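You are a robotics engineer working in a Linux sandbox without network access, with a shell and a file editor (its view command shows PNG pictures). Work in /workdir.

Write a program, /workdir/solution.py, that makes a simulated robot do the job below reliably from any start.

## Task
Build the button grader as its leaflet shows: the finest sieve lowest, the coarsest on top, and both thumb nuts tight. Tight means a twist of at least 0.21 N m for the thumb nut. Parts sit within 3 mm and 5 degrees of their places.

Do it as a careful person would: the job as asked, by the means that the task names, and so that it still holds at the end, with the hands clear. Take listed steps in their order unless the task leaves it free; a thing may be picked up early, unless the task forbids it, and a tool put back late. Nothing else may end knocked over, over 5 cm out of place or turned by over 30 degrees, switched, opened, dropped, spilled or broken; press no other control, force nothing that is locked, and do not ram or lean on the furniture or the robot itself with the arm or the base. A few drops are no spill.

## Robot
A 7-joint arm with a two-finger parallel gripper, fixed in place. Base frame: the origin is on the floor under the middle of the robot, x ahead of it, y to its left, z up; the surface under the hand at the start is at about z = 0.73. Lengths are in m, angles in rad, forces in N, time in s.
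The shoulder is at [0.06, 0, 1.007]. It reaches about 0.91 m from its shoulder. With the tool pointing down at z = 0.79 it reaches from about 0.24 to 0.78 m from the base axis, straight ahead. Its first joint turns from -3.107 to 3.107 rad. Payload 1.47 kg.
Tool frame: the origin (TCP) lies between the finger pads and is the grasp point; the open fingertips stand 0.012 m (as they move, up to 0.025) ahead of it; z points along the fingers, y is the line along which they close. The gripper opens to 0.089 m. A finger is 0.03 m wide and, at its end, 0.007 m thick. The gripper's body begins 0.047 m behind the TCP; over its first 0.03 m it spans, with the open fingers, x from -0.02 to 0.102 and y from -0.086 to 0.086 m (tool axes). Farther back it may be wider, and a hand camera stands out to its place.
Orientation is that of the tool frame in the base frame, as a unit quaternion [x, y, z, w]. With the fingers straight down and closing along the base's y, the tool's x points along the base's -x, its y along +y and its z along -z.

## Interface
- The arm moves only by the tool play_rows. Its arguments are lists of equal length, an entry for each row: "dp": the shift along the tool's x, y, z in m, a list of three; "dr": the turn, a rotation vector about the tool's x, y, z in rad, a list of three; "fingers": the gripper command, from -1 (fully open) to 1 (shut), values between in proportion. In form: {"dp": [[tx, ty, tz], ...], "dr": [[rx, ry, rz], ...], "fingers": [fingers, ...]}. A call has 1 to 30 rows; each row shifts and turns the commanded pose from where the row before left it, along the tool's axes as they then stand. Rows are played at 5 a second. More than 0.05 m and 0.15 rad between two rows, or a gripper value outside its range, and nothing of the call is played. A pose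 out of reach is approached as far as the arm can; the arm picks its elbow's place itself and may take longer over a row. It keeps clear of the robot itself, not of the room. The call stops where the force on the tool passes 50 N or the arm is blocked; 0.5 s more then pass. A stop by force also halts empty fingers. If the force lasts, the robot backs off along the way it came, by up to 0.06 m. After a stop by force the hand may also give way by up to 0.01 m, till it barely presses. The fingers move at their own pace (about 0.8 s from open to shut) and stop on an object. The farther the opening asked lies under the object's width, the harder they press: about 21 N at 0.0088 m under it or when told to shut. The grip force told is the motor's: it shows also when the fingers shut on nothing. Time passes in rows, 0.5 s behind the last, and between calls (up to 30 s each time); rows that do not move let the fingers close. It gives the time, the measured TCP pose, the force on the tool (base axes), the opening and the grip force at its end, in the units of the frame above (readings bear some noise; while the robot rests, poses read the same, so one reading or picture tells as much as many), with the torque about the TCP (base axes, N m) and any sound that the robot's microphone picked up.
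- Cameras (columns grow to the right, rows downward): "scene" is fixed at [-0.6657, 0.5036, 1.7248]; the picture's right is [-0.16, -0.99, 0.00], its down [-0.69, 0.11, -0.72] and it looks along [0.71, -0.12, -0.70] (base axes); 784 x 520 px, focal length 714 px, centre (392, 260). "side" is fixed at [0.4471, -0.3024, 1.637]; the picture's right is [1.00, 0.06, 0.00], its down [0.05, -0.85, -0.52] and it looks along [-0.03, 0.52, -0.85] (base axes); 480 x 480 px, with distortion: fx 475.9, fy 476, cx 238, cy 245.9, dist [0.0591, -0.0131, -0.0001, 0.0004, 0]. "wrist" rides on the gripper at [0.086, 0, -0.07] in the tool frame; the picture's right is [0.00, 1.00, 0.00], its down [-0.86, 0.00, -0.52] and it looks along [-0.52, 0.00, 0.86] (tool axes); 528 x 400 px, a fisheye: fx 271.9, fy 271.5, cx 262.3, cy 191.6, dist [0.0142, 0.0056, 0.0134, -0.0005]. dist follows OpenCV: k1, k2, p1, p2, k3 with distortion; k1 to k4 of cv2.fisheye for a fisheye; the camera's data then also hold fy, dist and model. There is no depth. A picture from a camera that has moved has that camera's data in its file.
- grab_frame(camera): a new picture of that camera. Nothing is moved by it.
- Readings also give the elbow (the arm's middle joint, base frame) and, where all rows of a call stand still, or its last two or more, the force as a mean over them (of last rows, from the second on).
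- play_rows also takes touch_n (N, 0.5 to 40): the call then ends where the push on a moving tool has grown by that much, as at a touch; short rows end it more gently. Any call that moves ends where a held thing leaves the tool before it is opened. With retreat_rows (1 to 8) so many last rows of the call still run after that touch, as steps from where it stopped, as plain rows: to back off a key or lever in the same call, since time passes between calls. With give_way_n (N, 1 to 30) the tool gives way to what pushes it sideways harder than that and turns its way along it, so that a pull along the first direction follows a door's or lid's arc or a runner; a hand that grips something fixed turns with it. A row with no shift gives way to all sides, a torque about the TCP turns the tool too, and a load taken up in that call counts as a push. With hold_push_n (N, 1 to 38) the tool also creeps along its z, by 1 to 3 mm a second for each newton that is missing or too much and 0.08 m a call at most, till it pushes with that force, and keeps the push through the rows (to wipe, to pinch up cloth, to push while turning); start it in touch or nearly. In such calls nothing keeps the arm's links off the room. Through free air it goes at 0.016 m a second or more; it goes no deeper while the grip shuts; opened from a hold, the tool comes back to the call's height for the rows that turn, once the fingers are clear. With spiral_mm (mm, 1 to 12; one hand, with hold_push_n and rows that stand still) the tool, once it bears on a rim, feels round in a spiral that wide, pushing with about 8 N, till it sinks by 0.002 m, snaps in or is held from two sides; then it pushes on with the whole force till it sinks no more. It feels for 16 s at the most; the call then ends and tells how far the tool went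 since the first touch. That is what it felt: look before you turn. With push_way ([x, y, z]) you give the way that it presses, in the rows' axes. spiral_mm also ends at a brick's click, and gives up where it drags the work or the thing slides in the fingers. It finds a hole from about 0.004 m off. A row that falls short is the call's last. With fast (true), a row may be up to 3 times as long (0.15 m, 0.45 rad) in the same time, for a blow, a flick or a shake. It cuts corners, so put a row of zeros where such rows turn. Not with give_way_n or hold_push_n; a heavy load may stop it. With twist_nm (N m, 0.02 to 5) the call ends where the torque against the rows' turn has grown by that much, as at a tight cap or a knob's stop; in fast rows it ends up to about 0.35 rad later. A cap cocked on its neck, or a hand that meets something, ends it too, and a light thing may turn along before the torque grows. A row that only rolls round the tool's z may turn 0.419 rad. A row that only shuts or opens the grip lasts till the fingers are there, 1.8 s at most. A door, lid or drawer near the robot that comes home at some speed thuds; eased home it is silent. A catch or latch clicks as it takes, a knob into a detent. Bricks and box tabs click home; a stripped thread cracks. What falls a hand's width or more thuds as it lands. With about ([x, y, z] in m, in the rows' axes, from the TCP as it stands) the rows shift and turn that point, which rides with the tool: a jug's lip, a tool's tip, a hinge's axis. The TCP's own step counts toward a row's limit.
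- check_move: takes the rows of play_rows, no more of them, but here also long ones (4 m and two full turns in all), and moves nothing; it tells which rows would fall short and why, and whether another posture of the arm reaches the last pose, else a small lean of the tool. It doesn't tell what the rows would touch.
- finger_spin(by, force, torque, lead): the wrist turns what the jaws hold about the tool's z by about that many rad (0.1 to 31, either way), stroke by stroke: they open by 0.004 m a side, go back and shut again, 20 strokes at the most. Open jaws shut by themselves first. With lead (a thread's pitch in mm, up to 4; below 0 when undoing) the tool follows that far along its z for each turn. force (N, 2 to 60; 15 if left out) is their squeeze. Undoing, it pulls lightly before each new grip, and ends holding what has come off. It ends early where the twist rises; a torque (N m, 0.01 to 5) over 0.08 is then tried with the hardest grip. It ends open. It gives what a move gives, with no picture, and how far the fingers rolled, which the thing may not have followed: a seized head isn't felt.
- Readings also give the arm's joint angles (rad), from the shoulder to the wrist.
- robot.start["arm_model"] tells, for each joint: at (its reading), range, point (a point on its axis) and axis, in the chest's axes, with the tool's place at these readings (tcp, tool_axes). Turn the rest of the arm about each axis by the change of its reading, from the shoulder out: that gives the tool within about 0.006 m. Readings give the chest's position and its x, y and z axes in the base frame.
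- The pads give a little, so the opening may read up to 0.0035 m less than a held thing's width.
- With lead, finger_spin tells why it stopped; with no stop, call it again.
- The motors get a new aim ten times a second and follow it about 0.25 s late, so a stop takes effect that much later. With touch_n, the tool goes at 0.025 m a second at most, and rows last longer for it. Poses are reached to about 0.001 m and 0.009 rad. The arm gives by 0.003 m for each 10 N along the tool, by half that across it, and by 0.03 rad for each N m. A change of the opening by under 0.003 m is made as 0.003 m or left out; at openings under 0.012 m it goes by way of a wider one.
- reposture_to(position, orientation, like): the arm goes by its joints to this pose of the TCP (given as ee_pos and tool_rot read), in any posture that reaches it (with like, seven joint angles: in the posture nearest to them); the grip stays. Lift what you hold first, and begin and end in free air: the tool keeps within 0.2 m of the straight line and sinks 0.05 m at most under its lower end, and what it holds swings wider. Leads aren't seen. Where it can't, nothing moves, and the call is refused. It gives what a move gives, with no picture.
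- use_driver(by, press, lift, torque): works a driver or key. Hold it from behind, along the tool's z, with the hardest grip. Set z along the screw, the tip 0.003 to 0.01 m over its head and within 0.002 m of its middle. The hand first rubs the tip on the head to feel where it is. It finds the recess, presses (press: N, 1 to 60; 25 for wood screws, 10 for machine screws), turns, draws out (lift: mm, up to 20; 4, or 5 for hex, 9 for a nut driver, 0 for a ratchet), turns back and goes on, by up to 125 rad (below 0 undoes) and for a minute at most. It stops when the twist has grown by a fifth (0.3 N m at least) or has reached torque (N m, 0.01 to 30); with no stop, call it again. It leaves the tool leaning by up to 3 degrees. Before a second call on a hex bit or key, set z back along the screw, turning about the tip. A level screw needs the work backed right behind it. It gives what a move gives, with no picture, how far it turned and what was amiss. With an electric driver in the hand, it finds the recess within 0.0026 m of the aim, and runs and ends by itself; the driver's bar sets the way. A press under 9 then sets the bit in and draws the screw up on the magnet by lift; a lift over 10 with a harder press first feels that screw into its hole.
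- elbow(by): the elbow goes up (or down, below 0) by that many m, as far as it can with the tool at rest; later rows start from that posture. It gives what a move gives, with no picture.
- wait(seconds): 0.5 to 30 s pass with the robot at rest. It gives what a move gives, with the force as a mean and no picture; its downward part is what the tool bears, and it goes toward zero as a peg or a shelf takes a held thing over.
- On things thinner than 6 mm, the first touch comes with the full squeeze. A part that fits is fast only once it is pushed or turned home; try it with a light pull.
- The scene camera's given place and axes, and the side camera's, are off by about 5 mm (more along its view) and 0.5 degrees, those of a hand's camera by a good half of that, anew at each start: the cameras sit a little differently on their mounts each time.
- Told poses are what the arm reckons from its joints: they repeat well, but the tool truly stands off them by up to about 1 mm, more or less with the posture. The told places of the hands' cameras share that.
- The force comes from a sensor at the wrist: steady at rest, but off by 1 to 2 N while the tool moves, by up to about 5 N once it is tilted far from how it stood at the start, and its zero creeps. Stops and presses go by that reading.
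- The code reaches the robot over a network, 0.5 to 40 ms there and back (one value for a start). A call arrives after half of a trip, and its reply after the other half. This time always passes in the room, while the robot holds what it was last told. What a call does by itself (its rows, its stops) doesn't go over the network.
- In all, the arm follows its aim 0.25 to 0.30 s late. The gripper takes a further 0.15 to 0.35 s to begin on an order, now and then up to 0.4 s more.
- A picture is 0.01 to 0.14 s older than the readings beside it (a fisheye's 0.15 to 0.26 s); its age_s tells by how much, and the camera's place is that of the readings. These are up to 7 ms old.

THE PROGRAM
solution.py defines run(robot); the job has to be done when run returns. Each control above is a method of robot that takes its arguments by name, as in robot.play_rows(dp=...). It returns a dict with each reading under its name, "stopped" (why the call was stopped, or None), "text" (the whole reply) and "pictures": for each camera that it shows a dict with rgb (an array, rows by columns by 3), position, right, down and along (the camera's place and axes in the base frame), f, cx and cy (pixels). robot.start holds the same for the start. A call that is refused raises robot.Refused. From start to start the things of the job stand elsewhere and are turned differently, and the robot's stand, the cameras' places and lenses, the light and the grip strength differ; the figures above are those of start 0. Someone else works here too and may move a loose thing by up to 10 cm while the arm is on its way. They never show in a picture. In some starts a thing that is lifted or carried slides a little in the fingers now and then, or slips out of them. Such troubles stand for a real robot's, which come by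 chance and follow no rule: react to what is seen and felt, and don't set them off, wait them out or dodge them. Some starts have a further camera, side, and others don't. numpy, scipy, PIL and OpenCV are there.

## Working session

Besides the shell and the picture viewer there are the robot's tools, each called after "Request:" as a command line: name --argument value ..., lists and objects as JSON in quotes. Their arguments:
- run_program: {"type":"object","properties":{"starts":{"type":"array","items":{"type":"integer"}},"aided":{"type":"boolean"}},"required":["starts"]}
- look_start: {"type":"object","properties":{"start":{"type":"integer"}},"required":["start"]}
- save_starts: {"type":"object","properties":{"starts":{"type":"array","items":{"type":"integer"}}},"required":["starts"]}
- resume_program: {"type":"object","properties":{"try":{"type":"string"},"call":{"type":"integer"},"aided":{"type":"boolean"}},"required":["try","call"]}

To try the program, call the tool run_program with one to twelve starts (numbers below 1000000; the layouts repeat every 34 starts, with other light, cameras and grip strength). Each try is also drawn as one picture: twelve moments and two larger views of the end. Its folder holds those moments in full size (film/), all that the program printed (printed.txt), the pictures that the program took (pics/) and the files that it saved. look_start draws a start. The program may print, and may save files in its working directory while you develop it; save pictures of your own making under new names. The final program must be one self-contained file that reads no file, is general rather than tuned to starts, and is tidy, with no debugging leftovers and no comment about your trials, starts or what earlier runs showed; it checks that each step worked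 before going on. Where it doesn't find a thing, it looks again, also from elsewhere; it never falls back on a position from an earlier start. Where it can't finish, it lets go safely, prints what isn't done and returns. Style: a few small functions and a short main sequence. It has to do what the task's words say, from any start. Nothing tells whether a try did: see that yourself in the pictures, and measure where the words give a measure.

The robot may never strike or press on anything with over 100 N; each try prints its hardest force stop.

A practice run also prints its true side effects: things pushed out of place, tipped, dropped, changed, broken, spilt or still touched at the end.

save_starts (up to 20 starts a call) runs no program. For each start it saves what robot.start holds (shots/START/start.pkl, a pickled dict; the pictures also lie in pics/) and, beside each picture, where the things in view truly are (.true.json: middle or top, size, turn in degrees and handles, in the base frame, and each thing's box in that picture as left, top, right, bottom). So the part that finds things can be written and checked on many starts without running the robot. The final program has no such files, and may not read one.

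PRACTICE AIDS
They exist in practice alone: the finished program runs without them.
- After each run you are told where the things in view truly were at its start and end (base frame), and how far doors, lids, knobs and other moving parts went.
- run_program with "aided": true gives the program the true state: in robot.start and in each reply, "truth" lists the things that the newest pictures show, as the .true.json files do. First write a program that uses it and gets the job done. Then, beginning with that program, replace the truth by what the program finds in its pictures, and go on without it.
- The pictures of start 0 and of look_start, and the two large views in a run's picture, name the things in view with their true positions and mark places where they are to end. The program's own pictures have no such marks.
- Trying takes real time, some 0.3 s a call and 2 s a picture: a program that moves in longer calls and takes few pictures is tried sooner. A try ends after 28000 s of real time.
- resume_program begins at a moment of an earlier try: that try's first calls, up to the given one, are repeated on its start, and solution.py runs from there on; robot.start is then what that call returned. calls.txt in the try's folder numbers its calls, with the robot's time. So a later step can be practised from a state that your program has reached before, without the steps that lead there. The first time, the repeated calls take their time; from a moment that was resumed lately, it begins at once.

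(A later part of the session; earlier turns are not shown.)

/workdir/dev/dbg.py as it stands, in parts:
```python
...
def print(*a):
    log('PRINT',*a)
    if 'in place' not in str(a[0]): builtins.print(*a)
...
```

Request:
run_program --starts '[6815,6817,6818,6820,6821,6823,6825,6827,6828,6829,6831,6832]'

```text
start 6815: the program ran to its end; ended at 1237 s after 483 calls; force stops 0; side effects: none; picture: runs/059_start6815/film.png
truly, at the start (base frame, m): catch pan middle [0.671, 0.161, 0.753], turned 128.0 degrees; blue sieve middle [0.163, 0.419, 0.753], turned 140.0 degrees; green sieve middle [0.537, 0.276, 0.753], turned -45.0 degrees; yellow sieve middle [0.18, 0.633, 0.753], turned -45.0 degrees; orange sieve middle [0.438, 0.2, 0.753], turned 46.0 degrees; red sieve middle [0.276, 0.537, 0.753], turned -45.0 degrees; sieve cover middle [0.019, 0.531, 0.753], turned -67.0 degrees; clamp bar middle [0.279, 0.279, 0.758], turned -45.0 degrees; spacer collar middle [0.711, 0.264, 0.738], turned -15.0 degrees; spacer collar middle [0.661, 0.284, 0.743], turned -109.0 degrees; thumb nut middle [0.504, 0.045, 0.749], turned -163.0 degrees; thumb nut middle [0.653, 0.017, 0.74], turned 43.0 degrees
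truly, at the end (base frame, m): catch pan middle [0.389, 0.389, 0.769], turned -112.0 degrees; blue sieve middle [0.389, 0.389, 0.79], turned -45.0 degrees; green sieve middle [0.39, 0.389, 0.811], turned -45.0 degrees; yellow sieve middle [0.389, 0.389, 0.832], turned -45.0 degrees; orange sieve middle [0.389, 0.389, 0.853], turned -45.0 degrees; red sieve middle [0.388, 0.389, 0.874], turned -45.0 degrees; sieve cover middle [0.39, 0.389, 0.895], turned -112.0 degrees; clamp bar middle [0.389, 0.389, 0.917], turned -46.0 degrees; spacer collar middle [0.441, 0.337, 0.932], turned 0.0 degrees; spacer collar middle [0.337, 0.442, 0.932], turned -19.0 degrees; thumb nut middle [0.337, 0.441, 0.95], turned -123.0 degrees; thumb nut middle [0.441, 0.337, 0.95], turned 93.0 degrees; grader base middle [0.389, 0.389, 0.846], turned -45.0 degrees; grader board middle [0.354, 0.354, 0.74], turned -45.0 degrees; button grader leaflet middle [0.577, 0.592, 0.863], turned -40.0 degrees
catch pan: in place
blue sieve: in place
green sieve: in place
yellow sieve: in place
orange sieve: in place
red sieve: in place
cover: in place
clamp bar: in place
right collar: in place
left collar: in place
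right thumb nut: in place
left thumb nut: in place
The grader is built.

start 6817: the program ran to its end; ended at 1277 s after 487 calls; force stops 0; side effects: none; picture: runs/059_start6817/film.png
truly, at the start (base frame, m): catch pan middle [0.813, 0.042, 0.753], turned -30.0 degrees; blue sieve middle [0.245, 0.327, 0.753], turned 43.0 degrees; green sieve middle [0.643, 0.17, 0.753], turned -45.0 degrees; yellow sieve middle [0.286, 0.527, 0.753], turned -45.0 degrees; orange sieve middle [0.541, 0.067, 0.753], turned -45.0 degrees; red sieve middle [0.382, 0.431, 0.753], turned -45.0 degrees; sieve cover middle [0.137, 0.447, 0.753], turned -106.0 degrees; clamp bar middle [0.385, 0.173, 0.758], turned -45.0 degrees; spacer collar middle [0.708, -0.087, 0.747], turned 28.0 degrees; spacer collar middle [0.654, 0.045, 0.747], turned -9.0 degrees; thumb nut middle [0.742, 0.13, 0.749], turned -93.0 degrees; thumb nut middle [0.612, -0.095, 0.749], turned -59.0 degrees; grader board middle [0.46, 0.247, 0.74], turned -45.0 degrees; grader base middle [0.495, 0.283, 0.846], turned -45.0 degrees
truly, at the end (base frame, m): catch pan middle [0.495, 0.283, 0.769], turned 30.0 degrees; blue sieve middle [0.496, 0.283, 0.79], turned -45.0 degrees; green sieve middle [0.495, 0.282, 0.811], turned -45.0 degrees; yellow sieve middle [0.495, 0.283, 0.832], turned -45.0 degrees; orange sieve middle [0.495, 0.283, 0.853], turned -45.0 degrees; red sieve middle [0.495, 0.283, 0.874], turned -45.0 degrees; sieve cover middle [0.495, 0.283, 0.895], turned -152.0 degrees; clamp bar middle [0.495, 0.283, 0.917], turned -45.0 degrees; spacer collar middle [0.547, 0.231, 0.932], turned 58.0 degrees; spacer collar middle [0.443, 0.335, 0.932], turned 34.0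 degrees; thumb nut middle [0.443, 0.335, 0.95], turned -84.0 degrees; thumb nut middle [0.547, 0.23, 0.95], turned -41.0 degrees; grader base middle [0.495, 0.283, 0.846], turned -45.0 degrees; grader board middle [0.46, 0.247, 0.74], turned -45.0 degrees; button grader leaflet middle [0.662, 0.481, 0.863], turned -38.0 degrees
catch pan: in place
blue sieve: in place
green sieve: in place
yellow sieve: in place
orange sieve: in place
red sieve: in place
cover: in place
clamp bar: in place
right collar: in place
left collar: in place
right thumb nut: in place
left thumb nut: in place
The grader is built.

start 6818: the program ran to its end; ended at 1421 s after 1623 calls; force stops 0; side effects: none; picture: runs/059_start6818/film.png
truly, at the start (base frame, m): catch pan middle [0.799, 0.215, 0.753], turned 154.0 degrees; blue sieve middle [0.264, 0.382, 0.753], turned -81.0 degrees; green sieve middle [0.679, 0.276, 0.753], turned -45.0 degrees; yellow sieve middle [0.322, 0.633, 0.753], turned -45.0 degrees; orange sieve middle [0.576, 0.173, 0.753], turned -45.0 degrees; red sieve middle [0.417, 0.537, 0.753], turned -45.0 degrees; sieve cover middle [0.158, 0.515, 0.753], turned -179.0 degrees; clamp bar middle [0.421, 0.279, 0.758], turned -45.0 degrees; spacer collar middle [0.641, -0.008, 0.747], turned 47.0 degrees; spacer collar middle [0.697, -0.017, 0.747], turned -88.0 degrees; thumb nut middle [0.663, 0.078, 0.749], turned -140.0 degrees; thumb nut middle [0.768, 0.058, 0.749], turned -17.0 degrees
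truly, at the end (base frame, m): catch pan middle [0.53, 0.389, 0.769], turned 138.0 degrees; blue sieve middle [0.531, 0.39, 0.79], turned -45.0 degrees; green sieve middle [0.531, 0.389, 0.811], turned -45.0 degrees; yellow sieve middle [0.532, 0.39, 0.832], turned -46.0 degrees; orange sieve middle [0.531, 0.39, 0.853], turned -45.0 degrees; red sieve middle [0.531, 0.39, 0.874], turned -45.0 degrees; sieve cover middle [0.531, 0.389, 0.895], turned 151.0 degrees; clamp bar middle [0.53, 0.389, 0.917], turned -46.0 degrees; spacer collar middle [0.478, 0.442, 0.932], turned 94.0 degrees; spacer collar middle [0.582, 0.337, 0.932], turned -39.0 degrees; thumb nut middle [0.583, 0.337, 0.95], turned -124.0 degrees; thumb nut middle [0.478, 0.442, 0.95], turned -4.0 degrees; grader base middle [0.531, 0.389, 0.846], turned -45.0 degrees; grader board middle [0.495, 0.354, 0.74], turned -45.0 degrees; button grader leaflet middle [0.758, 0.56, 0.863], turned -35.0 degrees
catch pan: in place
blue sieve: in place
green sieve: the fingers didn't get it
green sieve: in place
yellow sieve: in place
orange sieve: in place
red sieve: in place
cover: in place
clamp bar: in place
right collar: in place
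left collar: in place
right thumb nut: stopped in row 5: the held thing left the tool; the commanded pose is now the measured one
right thumb nut: in place
left thumb nut: the arm has no room for the strokes
left thumb nut: no free way; looking again
left thumb nut: no free way
left thumb nut: no free way; looking again
left thumb nut: no free way
left thumb nut: no free way; looking again
left thumb nut: no free way
left thumb nut: no free way; looking again
left thumb nut: no free way
left thumb nut: no free way; looking again
left thumb nut: no free way
left thumb nut: no free way; looking again
left thumb nut: no free way
left thumb nut: no free way; looking again
left thumb nut: no free way
left thumb nut: no free way; looking again
left thumb nut: no free way
left thumb nut: no free way; looking again
left thumb nut: no free way
left thumb nut: no free way; looking again
left thumb nut: no free way
left thumb nut: no free way; looking again
left thumb nut: no free way
Stopped, as it can't be brought to its seat. Not done: left thumb nut

start 6820: the program ran to its end; ended at 1192 s after 467 calls; force stops 0; side effects: none; picture: runs/059_start6820/film.png
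truly, at the start (base frame, m): catch pan middle [0.565, -0.401, 0.753], turned 75.0 degrees; blue sieve middle [0.43, 0.135, 0.753], turned -90.0 degrees; green sieve middle [0.575, -0.235, 0.753], turned -90.0 degrees; yellow sieve middle [0.487, 0.271, 0.753], turned -177.0 degrees; orange sieve middle [0.386, -0.246, 0.753], turned 158.0 degrees; red sieve middle [0.575, 0.135, 0.753], turned -90.0 degrees; sieve cover middle [0.364, 0.255, 0.753], turned -1.0 degrees; clamp bar middle [0.395, -0.05, 0.758], turned -90.0 degrees; spacer collar middle [0.682, -0.388, 0.741], turned 88.0 degrees; spacer collar middle [0.378, -0.416, 0.747], turned -6.0 degrees; thumb nut middle [0.447, -0.346, 0.749], turned 155.0 degrees; thumb nut middle [0.41, -0.498, 0.74], turned -151.0 degrees
truly, at the end (base frame, m): catch pan middle [0.551, -0.05, 0.769], turned 31.0 degrees; blue sieve middle [0.551, -0.05, 0.79], turned -90.0 degrees; green sieve middle [0.551, -0.05, 0.811], turned -90.0 degrees; yellow sieve middle [0.551, -0.05, 0.832], turned -90.0 degrees; orange sieve middle [0.55, -0.05, 0.853], turned -89.0 degrees; red sieve middle [0.551, -0.049, 0.874], turned -90.0 degrees; sieve cover middle [0.551, -0.05, 0.895], turned -46.0 degrees; clamp bar middle [0.55, -0.049, 0.917], turned -90.0 degrees; spacer collar middle [0.55, -0.123, 0.932], turned 179.0 degrees; spacer collar middle [0.55, 0.024, 0.932], turned 52.0 degrees; thumb nut middle [0.55, -0.124, 0.95], turned 160.0 degrees; thumb nut middle [0.55, 0.024, 0.95], turned -89.0 degrees; grader base middle [0.55, -0.05, 0.846], turned -90.0 degrees; grader board middle [0.5, -0.05, 0.74], turned -90.0 degrees; button grader leaflet middle [0.789, -0.13, 0.863], turned -88.0 degrees
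catch pan: in place
blue sieve: in place
green sieve: in place
yellow sieve: in place
orange sieve: in place
red sieve: in place
cover: in place
clamp bar: in place
right collar: in place
left collar: in place
right thumb nut: in place
left thumb nut: in place
The grader is built.

start 6821: the program ran to its end; ended at 1146 s after 444 calls; force stops 0; side effects: none; picture: runs/059_start6821/film.png
truly, at the start (base frame, m): catch pan middle [0.656, 0.022, 0.75], turned 46.0 degrees; blue sieve middle [0.133, 0.371, 0.753], turned -48.0 degrees; green sieve middle [0.537, 0.276, 0.753], turned -45.0 degrees; yellow sieve middle [0.18, 0.633, 0.753], turned -45.0 degrees; orange sieve middle [0.373, 0.127, 0.753], turned 49.0 degrees; red sieve middle [0.276, 0.537, 0.753], turned -45.0 degrees; sieve cover middle [0.026, 0.552, 0.753], turned -103.0 degrees; clamp bar middle [0.279, 0.279, 0.758], turned -45.0 degrees; spacer collar middle [0.601, 0.105, 0.747], turned -27.0 degrees; spacer collar middle [0.667, 0.204, 0.747], turned 55.0 degrees; thumb nut middle [0.52, -0.031, 0.749], turned -146.0 degrees; thumb nut middle [0.701, 0.108, 0.749], turned 73.0 degrees; grader board middle [0.354, 0.354, 0.74], turned -45.0 degrees; grader base middle [0.389, 0.389, 0.846], turned -45.0 degrees
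truly, at the end (base frame, m): catch pan middle [0.389, 0.389, 0.769], turned 176.0 degrees; blue sieve middle [0.39, 0.39, 0.79], turned -46.0 degrees; green sieve middle [0.39, 0.389, 0.811], turned -45.0 degrees; yellow sieve middle [0.389, 0.389, 0.832], turned -45.0 degrees; orange sieve middle [0.39, 0.389, 0.853], turned -44.0 degrees; red sieve middle [0.389, 0.388, 0.874], turned -44.0 degrees; sieve cover middle [0.389, 0.388, 0.895], turned -148.0 degrees; clamp bar middle [0.389, 0.389, 0.917], turned -45.0 degrees; spacer collar middle [0.441, 0.337, 0.932], turned 2.0 degrees; spacer collar middle [0.336, 0.441, 0.932], turned 105.0 degrees; thumb nut middle [0.337, 0.441, 0.95], turned -106.0 degrees; thumb nut middle [0.441, 0.336, 0.95], turned 79.0 degrees; grader base middle [0.389, 0.389, 0.846], turned -45.0 degrees; grader board middle [0.354, 0.354, 0.74], turned -45.0 degrees; button grader leaflet middle [0.624, 0.502, 0.863], turned -52.0 degrees
catch pan: in place
blue sieve: in place
green sieve: in place
yellow sieve: in place
orange sieve: in place
red sieve: in place
cover: in place
clamp bar: in place
right collar: in place
left collar: in place
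right thumb nut: in place
left thumb nut: in place
The grader is built.

start 6823: the program ran to its end; ended at 1284 s after 473 calls; force stops 0; side effects: none; picture: runs/059_start6823/film.png
truly, at the start (base frame, m): catch pan middle [0.721, 0.204, 0.753], turned -40.0 degrees; blue sieve middle [0.173, 0.506, 0.753], turned -45.0 degrees; green sieve middle [0.537, 0.346, 0.753], turned -45.0 degrees; yellow sieve middle [0.18, 0.704, 0.753], turned -45.0 degrees; orange sieve middle [0.435, 0.244, 0.753], turned -45.0 degrees; red sieve middle [0.276, 0.608, 0.753], turned -45.0 degrees; sieve cover middle [-0.006, 0.567, 0.753], turned 18.0 degrees; clamp bar middle [0.279, 0.35, 0.758], turned -45.0 degrees; spacer collar middle [0.61, 0.161, 0.747], turned 50.0 degrees; spacer collar middle [0.675, 0.36, 0.738], turned -145.0 degrees; thumb nut middle [0.628, 0.089, 0.743], turned -70.0 degrees; thumb nut middle [0.707, 0.312, 0.742], turned 124.0 degrees; grader board middle [0.354, 0.424, 0.74], turned -45.0 degrees; grader base middle [0.389, 0.46, 0.846], turned -45.0 degrees
truly, at the end (base frame, m): catch pan middle [0.389, 0.46, 0.769], turned -101.0 degrees; blue sieve middle [0.389, 0.46, 0.79], turned -45.0 degrees; green sieve middle [0.389, 0.46, 0.811], turned -45.0 degrees; yellow sieve middle [0.389, 0.46, 0.832], turned -45.0 degrees; orange sieve middle [0.39, 0.46, 0.853], turned -46.0 degrees; red sieve middle [0.389, 0.46, 0.874], turned -44.0 degrees; sieve cover middle [0.389, 0.46, 0.895], turned -11.0 degrees; clamp bar middle [0.389, 0.459, 0.917], turned -45.0 degrees; spacer collar middle [0.337, 0.511, 0.932], turned 98.0 degrees; spacer collar middle [0.441, 0.407, 0.932], turned -144.0 degrees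; thumb nut middle [0.441, 0.407, 0.95], turned -173.0 degrees; thumb nut middle [0.337, 0.512, 0.95], turned 125.0 degrees; grader base middle [0.389, 0.46, 0.846], turned -45.0 degrees; grader board middle [0.354, 0.424, 0.74], turned -45.0 degrees; button grader leaflet middle [0.464, 0.724, 0.863], turned -47.0 degrees
catch pan: in place
blue sieve: in place
green sieve: in place
yellow sieve: in place
orange sieve: in place
red sieve: in place
cover: in place
clamp bar: in place
right collar: in place
left collar: in place
right thumb nut: in place
left thumb nut: in place
The grader is built.

start 6825: the program ran to its end; ended at 1219 s after 497 calls; force stops 0; side effects: none; picture: runs/059_start6825/film.png
truly, at the start (base frame, m): catch pan middle [0.812, 0.064, 0.752], turned 7.0 degrees; blue sieve middle [0.233, 0.355, 0.753], turned 45.0 degrees; green sieve middle [0.643, 0.24, 0.753], turned -45.0 degrees; yellow sieve middle [0.286, 0.598, 0.753], turned -45.0 degrees; orange sieve middle [0.516, 0.126, 0.753], turned 83.0 degrees; red sieve middle [0.382, 0.502, 0.753], turned -45.0 degrees; sieve cover middle [0.121, 0.514, 0.753], turned 54.0 degrees; clamp bar middle [0.385, 0.244, 0.758], turned -45.0 degrees; spacer collar middle [0.73, 0.006, 0.747], turned -105.0 degrees; spacer collar middle [0.657, -0.097, 0.738], turned -136.0 degrees; thumb nut middle [0.56, 0.016, 0.749], turned 135.0 degrees; thumb nut middle [0.657, 0.073, 0.749], turned 74.0 degrees
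truly, at the end (base frame, m): catch pan middle [0.495, 0.353, 0.769], turned 78.0 degrees; blue sieve middle [0.495, 0.353, 0.79], turned -44.0 degrees; green sieve middle [0.496, 0.353, 0.811], turned -45.0 degrees; yellow sieve middle [0.496, 0.354, 0.832], turned -45.0 degrees; orange sieve middle [0.496, 0.354, 0.853], turned -44.0 degrees; red sieve middle [0.496, 0.353, 0.874], turned -46.0 degrees; sieve cover middle [0.496, 0.353, 0.895], turned 6.0 degrees; clamp bar middle [0.495, 0.354, 0.917], turned -45.0 degrees; spacer collar middle [0.547, 0.301, 0.932], turned -76.0 degrees; spacer collar middle [0.443, 0.406, 0.932], turned -51.0 degrees; thumb nut middle [0.547, 0.301, 0.95], turned 140.0 degrees; thumb nut middle [0.443, 0.406, 0.95], turned 95.0 degrees; grader base middle [0.495, 0.353, 0.846], turned -45.0 degrees; grader board middle [0.46, 0.318, 0.74], turned -45.0 degrees; button grader leaflet middle [0.648, 0.585, 0.863], turned -41.0 degrees
catch pan: in place
blue sieve: in place
green sieve: in place
yellow sieve: in place
orange sieve: in place
red sieve: in place
cover: in place
clamp bar: in place
right collar: in place
left collar: in place
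right thumb nut: in place
left thumb nut: in place
The grader is built.

start 6827: the program ran to its end; ended at 1216 s after 481 calls; force stops 0; side effects: none; picture: runs/059_start6827/film.png
truly, at the start (base frame, m): catch pan middle [0.699, 0.248, 0.751], turned -9.0 degrees; blue sieve middle [0.141, 0.379, 0.753], turned -146.0 degrees; green sieve middle [0.537, 0.276, 0.753], turned -45.0 degrees; yellow sieve middle [0.18, 0.633, 0.753], turned -45.0 degrees; orange sieve middle [0.401, 0.163, 0.753], turned -121.0 degrees; red sieve middle [0.276, 0.537, 0.753], turned -45.0 degrees; sieve cover middle [0.062, 0.513, 0.753], turned 172.0 degrees; clamp bar middle [0.279, 0.279, 0.758], turned -45.0 degrees; spacer collar middle [0.671, 0.035, 0.738], turned 86.0 degrees; spacer collar middle [0.517, 0.026, 0.747], turned 146.0 degrees; thumb nut middle [0.511, 0.11, 0.749], turned -108.0 degrees; thumb nut middle [0.569, 0.004, 0.749], turned 8.0 degrees; grader base middle [0.389, 0.389, 0.846], turned -45.0 degrees; grader board middle [0.354, 0.354, 0.74], turned -45.0 degrees
truly, at the end (base frame, m): catch pan middle [0.39, 0.389, 0.769], turned -24.0 degrees; blue sieve middle [0.39, 0.389, 0.79], turned -45.0 degrees; green sieve middle [0.389, 0.389, 0.811], turned -45.0 degrees; yellow sieve middle [0.388, 0.389, 0.832], turned -45.0 degrees; orange sieve middle [0.389, 0.389, 0.853], turned -45.0 degrees; red sieve middle [0.389, 0.389, 0.874], turned -44.0 degrees; sieve cover middle [0.39, 0.389, 0.895], turned 128.0 degrees; clamp bar middle [0.389, 0.389, 0.917], turned -45.0 degrees; spacer collar middle [0.441, 0.336, 0.932], turned 176.0 degrees; spacer collar middle [0.337, 0.441, 0.932], turned -158.0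 degrees; thumb nut middle [0.337, 0.441, 0.95], turned -84.0 degrees; thumb nut middle [0.441, 0.337, 0.95], turned 30.0 degrees; grader base middle [0.389, 0.389, 0.846], turned -45.0 degrees; grader board middle [0.354, 0.354, 0.74], turned -45.0 degrees; button grader leaflet middle [0.582, 0.561, 0.863], turned -47.0 degrees
catch pan: in place
blue sieve: in place
green sieve: in place
yellow sieve: in place
orange sieve: in place
red sieve: it has moved
red sieve: in place
cover: in place
clamp bar: in place
right collar: in place
left collar: in place
right thumb nut: in place
left thumb nut: in place
The grader is built.

start 6828: the program ran to its end; ended at 1596 s after 570 calls; force stops 0; side effects: none; picture: runs/059_start6828/film.png
truly, at the start (base frame, m): catch pan middle [0.8, 0.162, 0.753], turned -90.0 degrees; blue sieve middle [0.227, 0.414, 0.753], turned 54.0 degrees; green sieve middle [0.608, 0.276, 0.753], turned -45.0 degrees; yellow sieve middle [0.251, 0.633, 0.753], turned -45.0 degrees; orange sieve middle [0.48, 0.158, 0.753], turned -99.0 degrees; red sieve middle [0.346, 0.537, 0.753], turned -45.0 degrees; sieve cover middle [0.122, 0.534, 0.753], turned -150.0 degrees; clamp bar middle [0.35, 0.279, 0.758], turned -45.0 degrees; spacer collar middle [0.622, -0.055, 0.743], turned -96.0 degrees; spacer collar middle [0.706, 0.06, 0.747], turned -8.0 degrees; thumb nut middle [0.598, 0.105, 0.749], turned 19.0 degrees; thumb nut middle [0.666, 0.154, 0.749], turned 43.0 degrees; grader base middle [0.46, 0.389, 0.846], turned -45.0 degrees; grader board middle [0.424, 0.354, 0.74], turned -45.0 degrees
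truly, at the end (base frame, m): catch pan middle [0.46, 0.389, 0.769], turned 0.0 degrees; blue sieve middle [0.46, 0.388, 0.79], turned -45.0 degrees; green sieve middle [0.46, 0.388, 0.811], turned -45.0 degrees; yellow sieve middle [0.46, 0.39, 0.832], turned -45.0 degrees; orange sieve middle [0.46, 0.389, 0.853], turned -45.0 degrees; red sieve middle [0.46, 0.389, 0.874], turned -45.0 degrees; sieve cover middle [0.46, 0.389, 0.895], turned 164.0 degrees; clamp bar middle [0.46, 0.389, 0.917], turned -45.0 degrees; spacer collar middle [0.407, 0.442, 0.932], turned 0.0 degrees; spacer collar middle [0.511, 0.336, 0.932], turned 24.0 degrees; thumb nut middle [0.512, 0.336, 0.95], turned 14.0 degrees; thumb nut middle [0.407, 0.441, 0.95], turned 37.0 degrees; grader base middle [0.46, 0.389, 0.846], turned -45.0 degrees; grader board middle [0.424, 0.354, 0.74], turned -45.0 degrees; button grader leaflet middle [0.619, 0.602, 0.863], turned -45.0 degrees
catch pan: in place
blue sieve: in place
green sieve: stopped in row 10: the held thing left the tool; the commanded pose is now the measured one
green sieve: in place
yellow sieve: in place
orange sieve: in place
red sieve: in place
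cover: in place
clamp bar: in place
right collar: in place
left collar: in place
right thumb nut: in place
left thumb nut: stopped in row 8: the held thing left the tool; the commanded pose is now the measured one
left thumb nut: it turns without getting tight
left thumb nut: in place
The grader is built.

start 6829: the program ran to its end; ended at 1535 s after 505 calls; force stops 0; side effects: none; picture: runs/059_start6829/film.png
truly, at the start (base frame, m): catch pan middle [0.678, -0.097, 0.75], turned 143.0 degrees; blue sieve middle [0.205, 0.325, 0.753], turned 178.0 degrees; green sieve middle [0.608, 0.205, 0.753], turned -45.0 degrees; yellow sieve middle [0.185, 0.515, 0.753], turned 134.0 degrees; orange sieve middle [0.506, 0.103, 0.753], turned -45.0 degrees; red sieve middle [0.346, 0.467, 0.753], turned -45.0 degrees; sieve cover middle [0.088, 0.418, 0.753], turned -29.0 degrees; clamp bar middle [0.35, 0.209, 0.758], turned -45.0 degrees; spacer collar middle [0.749, -0.023, 0.738], turned -109.0 degrees; spacer collar middle [0.735, 0.027, 0.747], turned -119.0 degrees; thumb nut middle [0.6, -0.026, 0.749], turned 177.0 degrees; thumb nut middle [0.692, 0.239, 0.749], turned 126.0 degrees; grader board middle [0.424, 0.283, 0.74], turned -45.0 degrees; grader base middle [0.46, 0.318, 0.846], turned -45.0 degrees
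truly, at the end (base frame, m): catch pan middle [0.46, 0.318, 0.769], turned 112.0 degrees; blue sieve middle [0.459, 0.318, 0.79], turned -45.0 degrees; green sieve middle [0.46, 0.318, 0.811], turned -45.0 degrees; yellow sieve middle [0.459, 0.317, 0.832], turned -45.0 degrees; orange sieve middle [0.46, 0.317, 0.853], turned -45.0 degrees; red sieve middle [0.459, 0.318, 0.874], turned -45.0 degrees; sieve cover middle [0.459, 0.317, 0.895], turned -74.0 degrees; clamp bar middle [0.461, 0.318, 0.917], turned -45.0 degrees; spacer collar middle [0.408, 0.37, 0.932], turned -23.0 degrees; spacer collar middle [0.511, 0.265, 0.932], turned -46.0 degrees; thumb nut middle [0.511, 0.265, 0.95], turned 157.0 degrees; thumb nut middle [0.408, 0.371, 0.95], turned 125.0 degrees; grader base middle [0.459, 0.318, 0.846], turned -45.0 degrees; grader board middle [0.424, 0.283, 0.74], turned -45.0 degrees; button grader leaflet middle [0.662, 0.487, 0.863], turned -42.0 degrees
catch pan: in place
blue sieve: in place
green sieve: in place
yellow sieve: in place
orange sieve: in place
red sieve: in place
cover: in place
clamp bar: in place
right collar: in place
left collar: in place
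right thumb nut: in place
left thumb nut: it turns without getting tight
left thumb nut: in place
The grader is built.

start 6831: the program ran to its end; ended at 1156 s after 434 calls; force stops 0; side effects: none; picture: runs/059_start6831/film.png
truly, at the start (base frame, m): catch pan middle [0.825, 0.209, 0.753], turned 62.0 degrees; blue sieve middle [0.231, 0.403, 0.753], turned 27.0 degrees; green sieve middle [0.643, 0.311, 0.753], turned -45.0 degrees; yellow sieve middle [0.286, 0.668, 0.753], turned -45.0 degrees; orange sieve middle [0.541, 0.209, 0.753], turned -45.0 degrees; red sieve middle [0.382, 0.573, 0.753], turned -45.0 degrees; sieve cover middle [0.156, 0.598, 0.753], turned -78.0 degrees; clamp bar middle [0.385, 0.315, 0.758], turned -45.0 degrees; spacer collar middle [0.704, 0.137, 0.747], turned 160.0 degrees; spacer collar middle [0.665, 0.027, 0.747], turned 101.0 degrees; thumb nut middle [0.61, 0.139, 0.749], turned 20.0 degrees; thumb nut middle [0.739, 0.09, 0.749], turned -132.0 degrees; grader base middle [0.495, 0.424, 0.846], turned -45.0 degrees; grader board middle [0.46, 0.389, 0.74], turned -45.0 degrees
truly, at the end (base frame, m): catch pan middle [0.495, 0.425, 0.769], turned 77.0 degrees; blue sieve middle [0.495, 0.425, 0.79], turned -44.0 degrees; green sieve middle [0.496, 0.425, 0.811], turned -45.0 degrees; yellow sieve middle [0.495, 0.424, 0.832], turned -45.0 degrees; orange sieve middle [0.496, 0.425, 0.853], turned -46.0 degrees; red sieve middle [0.495, 0.425, 0.874], turned -44.0 degrees; sieve cover middle [0.495, 0.425, 0.895], turned -109.0 degrees; clamp bar middle [0.495, 0.424, 0.917], turned -45.0 degrees; spacer collar middle [0.547, 0.372, 0.932], turned -144.0 degrees; spacer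 collar middle [0.443, 0.476, 0.932], turned 148.0 degrees; thumb nut middle [0.443, 0.477, 0.95], turned 26.0 degrees; thumb nut middle [0.547, 0.372, 0.95], turned -136.0 degrees; grader base middle [0.495, 0.424, 0.846], turned -45.0 degrees; grader board middle [0.46, 0.389, 0.74], turned -45.0 degrees; button grader leaflet middle [0.689, 0.612, 0.863], turned -46.0 degrees
catch pan: in place
blue sieve: in place
green sieve: in place
yellow sieve: in place
orange sieve: in place
red sieve: in place
cover: in place
clamp bar: in place
right collar: in place
left collar: in place
right thumb nut: in place
left thumb nut: in place
The grader is built.

start 6832: the program ran to its end; ended at 1319 s after 508 calls; force stops 0; side effects: none; picture: runs/059_start6832/film.png
truly, at the start (base frame, m): catch pan middle [0.625, 0.096, 0.753], turned 150.0 degrees; blue sieve middle [0.168, 0.363, 0.753], turned 37.0 degrees; green sieve middle [0.573, 0.24, 0.753], turned -45.0 degrees; yellow sieve middle [0.216, 0.598, 0.753], turned -45.0 degrees; orange sieve middle [0.474, 0.168, 0.753], turned 55.0 degrees; red sieve middle [0.311, 0.502, 0.753], turned -45.0 degrees; sieve cover middle [0.071, 0.467, 0.753], turned -90.0 degrees; clamp bar middle [0.315, 0.244, 0.758], turned -45.0 degrees; spacer collar middle [0.738, 0.041, 0.741], turned 47.0 degrees; spacer collar middle [0.477, 0.016, 0.747], turned 98.0 degrees; thumb nut middle [0.541, 0.019, 0.749], turned -132.0 degrees; thumb nut middle [0.581, -0.083, 0.749], turned -79.0 degrees
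truly, at the end (base frame, m): catch pan middle [0.426, 0.353, 0.769], turned -89.0 degrees; blue sieve middle [0.425, 0.354, 0.79], turned -44.0 degrees; green sieve middle [0.425, 0.354, 0.811], turned -45.0 degrees; yellow sieve middle [0.425, 0.354, 0.832], turned -45.0 degrees; orange sieve middle [0.424, 0.354, 0.853], turned -45.0 degrees; red sieve middle [0.424, 0.354, 0.874], turned -45.0 degrees; sieve cover middle [0.425, 0.354, 0.895], turned -135.0 degrees; clamp bar middle [0.425, 0.353, 0.917], turned -45.0 degrees; spacer collar middle [0.477, 0.301, 0.932], turned 150.0 degrees; spacer collar middle [0.372, 0.405, 0.932], turned 154.0 degrees; thumb nut middle [0.372, 0.406, 0.95], turned -110.0 degrees; thumb nut middle [0.477, 0.301, 0.95], turned -58.0 degrees; grader base middle [0.424, 0.354, 0.846], turned -45.0 degrees; grader board middle [0.389, 0.318, 0.74], turned -45.0 degrees; button grader leaflet middle [0.596, 0.529, 0.863], turned -45.0 degrees
catch pan: in place
blue sieve: in place
green sieve: in place
yellow sieve: in place
orange sieve: in place
red sieve: in place
cover: in place
clamp bar: in place
right collar: in place
left collar: in place
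right thumb nut: in place
left thumb nut: in place
The grader is built.
```

```bash
cd /workdir/runs; for s in 6818 6828 6829 6831 6817 6823; do echo == $s; awk '{if($4=="finger_spin") printf "%s:%.0fs ", $1, $2-t; t=$2} END{print ""}' 059_start$s/calls.txt; done; echo; awk '$1>=470 && $1<=545 {printf "%s:%s ", $1,substr($4,1,5)}' 059_start6818/calls.txt; echo; for d in 052* 053*; do echo -n "$d "; awk '{if($4=="finger_spin") printf "%.0f ", $2-t; t=$2} END{print ""}' $d/calls.txt; done
```

```text
== 6818
518:65s 519:62s 520:62s 521:10s 522:38s 558:65s 559:63s 560:66s 561:29s 562:13s 563:13s 
== 6828
450:66s 451:62s 452:49s 453:28s 454:25s 528:64s 529:61s 530:37s 531:18s 532:48s 557:61s 558:64s 559:12s 560:24s 561:13s 
== 6829
425:65s 426:61s 427:60s 428:59s 429:55s 430:10s 431:13s 465:64s 466:61s 467:42s 468:10s 469:45s 494:69s 495:10s 496:32s 
== 6831
380:67s 381:65s 382:37s 383:11s 384:20s 421:67s 422:64s 423:36s 424:10s 425:21s 
== 6817
411:66s 412:62s 413:46s 414:10s 415:13s 439:31s 440:18s 441:13s 474:64s 475:62s 476:34s 477:11s 478:21s 
== 6823
392:65s 393:62s 394:75s 395:12s 396:18s 397:12s 460:65s 461:63s 462:47s 463:26s 464:13s 

470:play_ 471:play_ 472:play_ 473:play_ 474:check 475:play_ 476:grab_ 477:check 478:play_ 479:grab_ 480:repos 481:repos 482:repos 483:check 484:play_ 485:grab_ 486:repos 487:check 488:play_ 489:grab_ 490:check 491:play_ 492:grab_ 493:check 494:play_ 495:grab_ 496:play_ 497:check 498:play_ 499:grab_ 500:play_ 501:play_ 502:play_ 503:play_ 504:play_ 505:grab_ 506:check 507:play_ 508:grab_ 509:play_ 510:play_ 511:play_ 512:play_ 513:play_ 514:play_ 515:play_ 516:play_ 517:play_ 518:finge 519:finge 520:finge 521:finge 522:finge 523:play_ 524:play_ 525:play_ 526:grab_ 527:check 528:play_ 529:grab_ 530:check 531:play_ 532:grab_ 533:check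 534:play_ 535:grab_ 536:play_ 537:check 538:play_ 539:grab_ 540:play_ 541:play_ 542:play_ 543:play_ 544:play_ 545:grab_ 
052_start2006 66 63 35 12 13 66 65 35 12 12 
052_start2008 64 62 35 25 12 64 62 34 12 12 
052_start2011 66 64 77 25 44 65 63 55 10 21 
052_start2015 65 63 36 12 12 65 63 36 11 20 
052_start2017 64 62 34 12 11 66 63 36 12 12 
052_start2020 65 62 34 12 12 64 62 34 26 12 
052_start2025 65 62 35 12 13 65 62 35 15 13 
052_start2028 67 64 58 18 13 66 64 36 10 45 
052_start2030 66 62 34 13 12 68 63 34 13 12 
052_start2032 67 64 36 29 13 65 63 35 19 21 
052_start2036 66 64 35 10 21 66 64 36 11 21 
052_start2039 64 61 35 24 12 65 63 36 10 21 
053_start3401 65 62 35 13 12 65 63 35 11 13 
053_start3403 66 63 36 24 11 13 25 12 63 61 34 12 12 
053_start3404 67 64 36 13 12 66 63 36 11 21 
053_start3406 65 63 35 14 13 66 64 35 12 12 
053_start3407 64 62 35 10 35 66 62 36 11 35 
053_start3408 64 62 36 12 14 66 64 35 11 13 
053_start3410 64 61 35 18 13 64 62 34 11 20 
053_start3412 64 63 35 13 13 66 64 36 27 13 
053_start3413 67 65 35 13 13 66 63 35 12 12 
053_start3415 66 63 35 11 21 64 62 35 12 12 
053_start3416 63 62 34 12 12 64 62 34 12 20 
```

```bash
cd /workdir; cat > solution.py <<'E'
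def show(robot, tag, r):
    g = robot.grab_frame(camera="side") if False else robot.grab_frame(camera="wrist")
    nuts = [(t["centre"][2], t["yaw"]) for t in g["truth"] if "nut" in t["name"]]
    text = " ".join(l for l in r["text"].splitlines() if not l.startswith(("ee_pos", "tool_rot", "elbow", "chest", "joint", "time")))
    print(tag, "t %.0f" % r["time_s"], "z", r["ee_pos"][2], "j7", r["joint angles"][6], nuts, "|", text[:420])
def run(robot):
    show(robot, "start", robot.start)
    for o in [dict(by=3, torque=0.357), dict(by=3, torque=0.252, lead=1.25), dict(by=3, torque=0.252, lead=1.25), dict(by=3, torque=0.252, force=60), dict(by=3, torque=0.252, lead=1.25, force=60)]:
        show(robot, o, robot.finger_spin(**o))
E
```

```text
(no output)
```

Request:
resume_program --try "059_start6828" --call 530 --aided true

```text
start 6828: the program ran to its end; ended at 1452 s after 11 calls; force stops 0; side effects: none; picture: runs/060_start6828/film.png
truly, at the start (base frame, m): catch pan middle [0.8, 0.162, 0.753], turned -90.0 degrees; blue sieve middle [0.227, 0.414, 0.753], turned 54.0 degrees; green sieve middle [0.608, 0.276, 0.753], turned -45.0 degrees; yellow sieve middle [0.251, 0.633, 0.753], turned -45.0 degrees; orange sieve middle [0.48, 0.158, 0.753], turned -99.0 degrees; red sieve middle [0.346, 0.537, 0.753], turned -45.0 degrees; sieve cover middle [0.122, 0.534, 0.753], turned -150.0 degrees; clamp bar middle [0.35, 0.279, 0.758], turned -45.0 degrees; spacer collar middle [0.622, -0.055, 0.743], turned -96.0 degrees; spacer collar middle [0.706, 0.06, 0.747], turned -8.0 degrees; thumb nut middle [0.598, 0.105, 0.749], turned 19.0 degrees; thumb nut middle [0.666, 0.154, 0.749], turned 43.0 degrees; grader base middle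 [0.46, 0.389, 0.846], turned -45.0 degrees; grader board middle [0.424, 0.354, 0.74], turned -45.0 degrees
truly, at the end (base frame, m): catch pan middle [0.46, 0.389, 0.769], turned 0.0 degrees; blue sieve middle [0.46, 0.388, 0.79], turned -45.0 degrees; green sieve middle [0.46, 0.389, 0.811], turned -45.0 degrees; yellow sieve middle [0.46, 0.39, 0.832], turned -45.0 degrees; orange sieve middle [0.46, 0.389, 0.853], turned -45.0 degrees; red sieve middle [0.46, 0.389, 0.874], turned -45.0 degrees; sieve cover middle [0.46, 0.388, 0.895], turned 164.0 degrees; clamp bar middle [0.46, 0.389, 0.917], turned -45.0 degrees; spacer collar middle [0.407, 0.442, 0.932], turned 0.0 degrees; spacer collar middle [0.511, 0.336, 0.932], turned 24.0 degrees; thumb nut middle [0.512, 0.336, 0.95], turned 14.0 degrees; thumb nut middle [0.407, 0.441, 0.95], turned 38.0 degrees; grader base middle [0.46, 0.389, 0.846], turned -45.0 degrees; grader board middle [0.424, 0.354, 0.74], turned -45.0 degrees; button grader leaflet middle [0.619, 0.602, 0.863], turned -45.0 degrees
start t 1304 z 0.972 j7 0.047 [(0.95, 14.0), (0.95, 44.0)] | ft_force: [-0.9, 0.4, 0.1] mean force: [-0.86, 0.35, 0.14] moment: [-0.03, -0.14, 0.01] width: 0.0447 grasp_force: 0.0 fingers rolled: 4.538 strokes: 4 stopped: the twist at the wrist rose to the torque asked for
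{'by': 3, 'torque': 0.357} t 1322 z 0.9719 j7 0.925 [(0.95, 14.0), (0.95, 41.0)] | ft_force: [-0.9, 0.2, 0.2] mean force: [-0.86, 0.34, 0.23] moment: [-0.02, -0.14, 0.0] width: 0.0452 grasp_force: 0.0 fingers rolled: 3.002 strokes: 3
{'by': 3, 'torque': 0.252, 'lead': 1.25} t 1370 z 0.9719 j7 2.046 [(0.95, 14.0), (0.95, 40.0)] | ft_force: [-0.8, 0.3, 0.1] mean force: [-0.78, 0.35, 0.02] moment: [-0.03, -0.14, 0.01] width: 0.0455 grasp_force: 0.1 fingers rolled: 3.002 strokes: 7
{'by': 3, 'torque': 0.252, 'lead': 1.25} t 1382 z 0.972 j7 2.108 [(0.95, 14.0), (0.95, 40.0)] | ft_force: [-0.8, 0.1, 0.2] mean force: [-0.7, 0.03, 0.19] moment: [-0.01, -0.13, 0.0] width: 0.0447 grasp_force: 0.0 fingers rolled: 0.017 strokes: 2 stopped: the twist at the wrist rose to the torque asked for
{'by': 3, 'torque': 0.252, 'force': 60} t 1412 z 0.9711 j7 2.121 [(0.95, 14.0), (0.95, 39.0)] | ft_force: [-0.7, 0.1, 0.1] mean force: [-0.7, 0.1, 0.2] moment: [0.01, -0.12, 0.0] width: 0.0447 grasp_force: 0.0 fingers rolled: 2.688 strokes: 3 stopped: the twist at the wrist rose to the torque asked for
{'by': 3, 'torque': 0.252, 'lead': 1.25, 'force': 60} t 1452 z 0.9719 j7 2.618 [(0.95, 14.0), (0.95, 38.0)] | ft_force: [-0.7, 0.3, 0.4] mean force: [-1.2, 0.11, 0.43] moment: [-0.03, -0.11, 0.0] width: 0.0444 grasp_force: 0.0 fingers rolled: 3.002 strokes: 5
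```

```bash
cd /workdir; cat > solution.py <<'E'
def nut(robot):
    g = robot.grab_frame(camera="wrist")
    return [t["yaw"] for t in g["truth"] if "nut" in t["name"]][-1]
def run(robot):
    zero = robot.start["moment"][2]
    r = robot.play_rows(dp=[[0, 0, 0]] * 3, dr=[[0, 0, 0]] * 3, fingers=[1] * 3)
    print("shut", r["width"], r["grasp_force"], r["moment"], r["ft_force"], "zero", zero)
    out = []
    for k in range(24):
        r = robot.play_rows(dp=[[0, 0, 0]] * 2, dr=[[0, 0, 0.04], [0, 0, 0]], fingers=[1] * 2)
        out.append("%.2f/%.1f/%.0f" % (r["moment"][2], r["width"] * 1000, r["grasp_force"]) + (" yaw %s" % nut(robot) if k % 4 == 3 else ""))
    print(" ".join(out))
    robot.play_rows(dp=[[0, 0, 0]] * 3, dr=[[0, 0, 0]] * 3, fingers=[0] * 3)
E
```

```text
(no output)
```

Request:
resume_program --try "059_start6828" --call 530 --aided true

```text
start 6828: the program ran to its end; ended at 1330 s after 32 calls; force stops 0; side effects: none; picture: runs/061_start6828/film.png
truly, at the start (base frame, m): catch pan middle [0.8, 0.162, 0.753], turned -90.0 degrees; blue sieve middle [0.227, 0.414, 0.753], turned 54.0 degrees; green sieve middle [0.608, 0.276, 0.753], turned -45.0 degrees; yellow sieve middle [0.251, 0.633, 0.753], turned -45.0 degrees; orange sieve middle [0.48, 0.158, 0.753], turned -99.0 degrees; red sieve middle [0.346, 0.537, 0.753], turned -45.0 degrees; sieve cover middle [0.122, 0.534, 0.753], turned -150.0 degrees; clamp bar middle [0.35, 0.279, 0.758], turned -45.0 degrees; spacer collar middle [0.622, -0.055, 0.743], turned -96.0 degrees; spacer collar middle [0.706, 0.06, 0.747], turned -8.0 degrees; thumb nut middle [0.598, 0.105, 0.749], turned 19.0 degrees; thumb nut middle [0.666, 0.154, 0.749],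 turned 43.0 degrees; grader base middle [0.46, 0.389, 0.846], turned -45.0 degrees; grader board middle [0.424, 0.354, 0.74], turned -45.0 degrees
truly, at the end (base frame, m): catch pan middle [0.46, 0.389, 0.769], turned 0.0 degrees; blue sieve middle [0.46, 0.388, 0.79], turned -45.0 degrees; green sieve middle [0.46, 0.389, 0.811], turned -45.0 degrees; yellow sieve middle [0.46, 0.39, 0.832], turned -45.0 degrees; orange sieve middle [0.46, 0.389, 0.853], turned -45.0 degrees; red sieve middle [0.46, 0.389, 0.874], turned -45.0 degrees; sieve cover middle [0.46, 0.389, 0.895], turned 164.0 degrees; clamp bar middle [0.46, 0.389, 0.917], turned -45.0 degrees; spacer collar middle [0.407, 0.442, 0.932], turned 0.0 degrees; spacer collar middle [0.511, 0.336, 0.932], turned 24.0 degrees; thumb nut middle [0.512, 0.337, 0.95], turned 14.0 degrees; thumb nut middle [0.407, 0.441, 0.95], turned 42.0 degrees; grader base middle [0.46, 0.389, 0.846], turned -45.0 degrees; grader board middle [0.424, 0.354, 0.74], turned -45.0 degrees; button grader leaflet middle [0.619, 0.602, 0.863], turned -45.0 degrees
shut 0.0293 21.0 [-0.06, -0.19, 0.09] [-1.1, 0.4, 0.2] zero 0.01
0.22/29.6/21 0.21/29.6/20 0.16/29.9/21 0.15/29.9/21 yaw 43.0 0.12/29.9/20 0.12/29.9/21 0.09/29.9/20 0.06/29.6/21 yaw 43.0 0.02/29.6/21 -0.01/29.3/20 0.12/29.3/21 0.17/28.7/21 yaw 43.0 0.22/29.3/21 0.24/29.6/21 0.19/29.6/21 0.18/29.6/21 yaw 42.0 0.18/29.9/21 0.08/29.9/21 0.14/29.9/20 0.08/29.9/21 yaw 42.0 0.08/29.6/21 0.05/29.6/21 -0.01/29.6/20 -0.01/29.3/21 yaw 42.0
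```

```bash
cd /workdir; cat > solution.py <<'E'
def nut(robot):
    g = robot.grab_frame(camera="wrist")
    return [t["yaw"] for t in g["truth"] if "nut" in t["name"]][-1]
def rows(robot, turn, n=1, f=1, **o):
    return robot.play_rows(dp=[[0, 0, 0]] * n, dr=[[0, 0, turn / n]] * n, fingers=[f] * n, **o)
def run(robot):
    y = nut(robot); print("yaw", y, "zero", robot.start["moment"], robot.start["joint angles"][6])
    todo = ((y - 44) % 360 - 50) * 0.01745
    r = robot.finger_spin(by=todo, lead=1.25); print("spun", todo, nut(robot), r["stopped"], r["moment"], r["joint angles"][6])
    r = rows(robot, 0, 3); print("shut", r["moment"], nut(robot))
    out = []
    for k in range(44):
        r = rows(robot, 0.035)
        out.append("%.2f:%.0f" % (r["moment"][2], nut(robot)))
    print(" ".join(out))
    rows(robot, 0, 3, 0)
E
```

```text
(no output)
```

Request:
resume_program --try "059_start6828" --call 529 --aided true

```text
start 6828: the program ran to its end; ended at 1328 s after 94 calls; force stops 0; side effects: none; picture: runs/062_start6828/film.png
truly, at the start (base frame, m): catch pan middle [0.8, 0.162, 0.753], turned -90.0 degrees; blue sieve middle [0.227, 0.414, 0.753], turned 54.0 degrees; green sieve middle [0.608, 0.276, 0.753], turned -45.0 degrees; yellow sieve middle [0.251, 0.633, 0.753], turned -45.0 degrees; orange sieve middle [0.48, 0.158, 0.753], turned -99.0 degrees; red sieve middle [0.346, 0.537, 0.753], turned -45.0 degrees; sieve cover middle [0.122, 0.534, 0.753], turned -150.0 degrees; clamp bar middle [0.35, 0.279, 0.758], turned -45.0 degrees; spacer collar middle [0.622, -0.055, 0.743], turned -96.0 degrees; spacer collar middle [0.706, 0.06, 0.747], turned -8.0 degrees; thumb nut middle [0.598, 0.105, 0.749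], turned 19.0 degrees; thumb nut middle [0.666, 0.154, 0.749], turned 43.0 degrees; grader base middle [0.46, 0.389, 0.846], turned -45.0 degrees; grader board middle [0.424, 0.354, 0.74], turned -45.0 degrees
truly, at the end (base frame, m): catch pan middle [0.46, 0.389, 0.769], turned 0.0 degrees; blue sieve middle [0.46, 0.388, 0.79], turned -45.0 degrees; green sieve middle [0.46, 0.388, 0.811], turned -45.0 degrees; yellow sieve middle [0.46, 0.39, 0.832], turned -45.0 degrees; orange sieve middle [0.46, 0.389, 0.853], turned -45.0 degrees; red sieve middle [0.46, 0.389, 0.874], turned -45.0 degrees; sieve cover middle [0.46, 0.389, 0.895], turned 164.0 degrees; clamp bar middle [0.46, 0.389, 0.917], turned -45.0 degrees; spacer collar middle [0.407, 0.442, 0.932], turned 0.0 degrees; spacer collar middle [0.511, 0.336, 0.932], turned 24.0 degrees; thumb nut middle [0.512, 0.336, 0.95], turned 14.0 degrees; thumb nut middle [0.407, 0.441, 0.95], turned 46.0 degrees; grader base middle [0.46, 0.389, 0.846], turned -45.0 degrees; grader board middle [0.424, 0.354, 0.74], turned -45.0 degrees; button grader leaflet middle [0.619, 0.602, 0.863], turned -45.0 degrees
yaw -90.0 zero [-0.06, -0.14, -0.01] 2.752
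spun 3.0712 94.0 None [-0.01, -0.15, 0.0] 2.684
shut [0.0, -0.17, 0.01] 94.0
0.03:92 0.01:90 0.03:88 0.02:87 0.01:84 0.03:82 0.03:81 0.04:79 0.04:77 0.04:74 0.03:72 0.05:70 0.06:68 0.06:67 0.08:64 0.06:63 0.10:61 0.09:59 0.13:57 0.13:55 0.12:53 0.18:51 0.15:50 0.24:48 0.22:47 0.20:47 0.23:46 0.20:46 0.13:46 0.12:46 0.10:46 0.05:46 0.05:46 0.06:46 0.04:46 0.04:46 0.04:46 0.04:46 0.04:46 0.05:46 0.04:46 0.05:46 0.04:46 0.04:46
```

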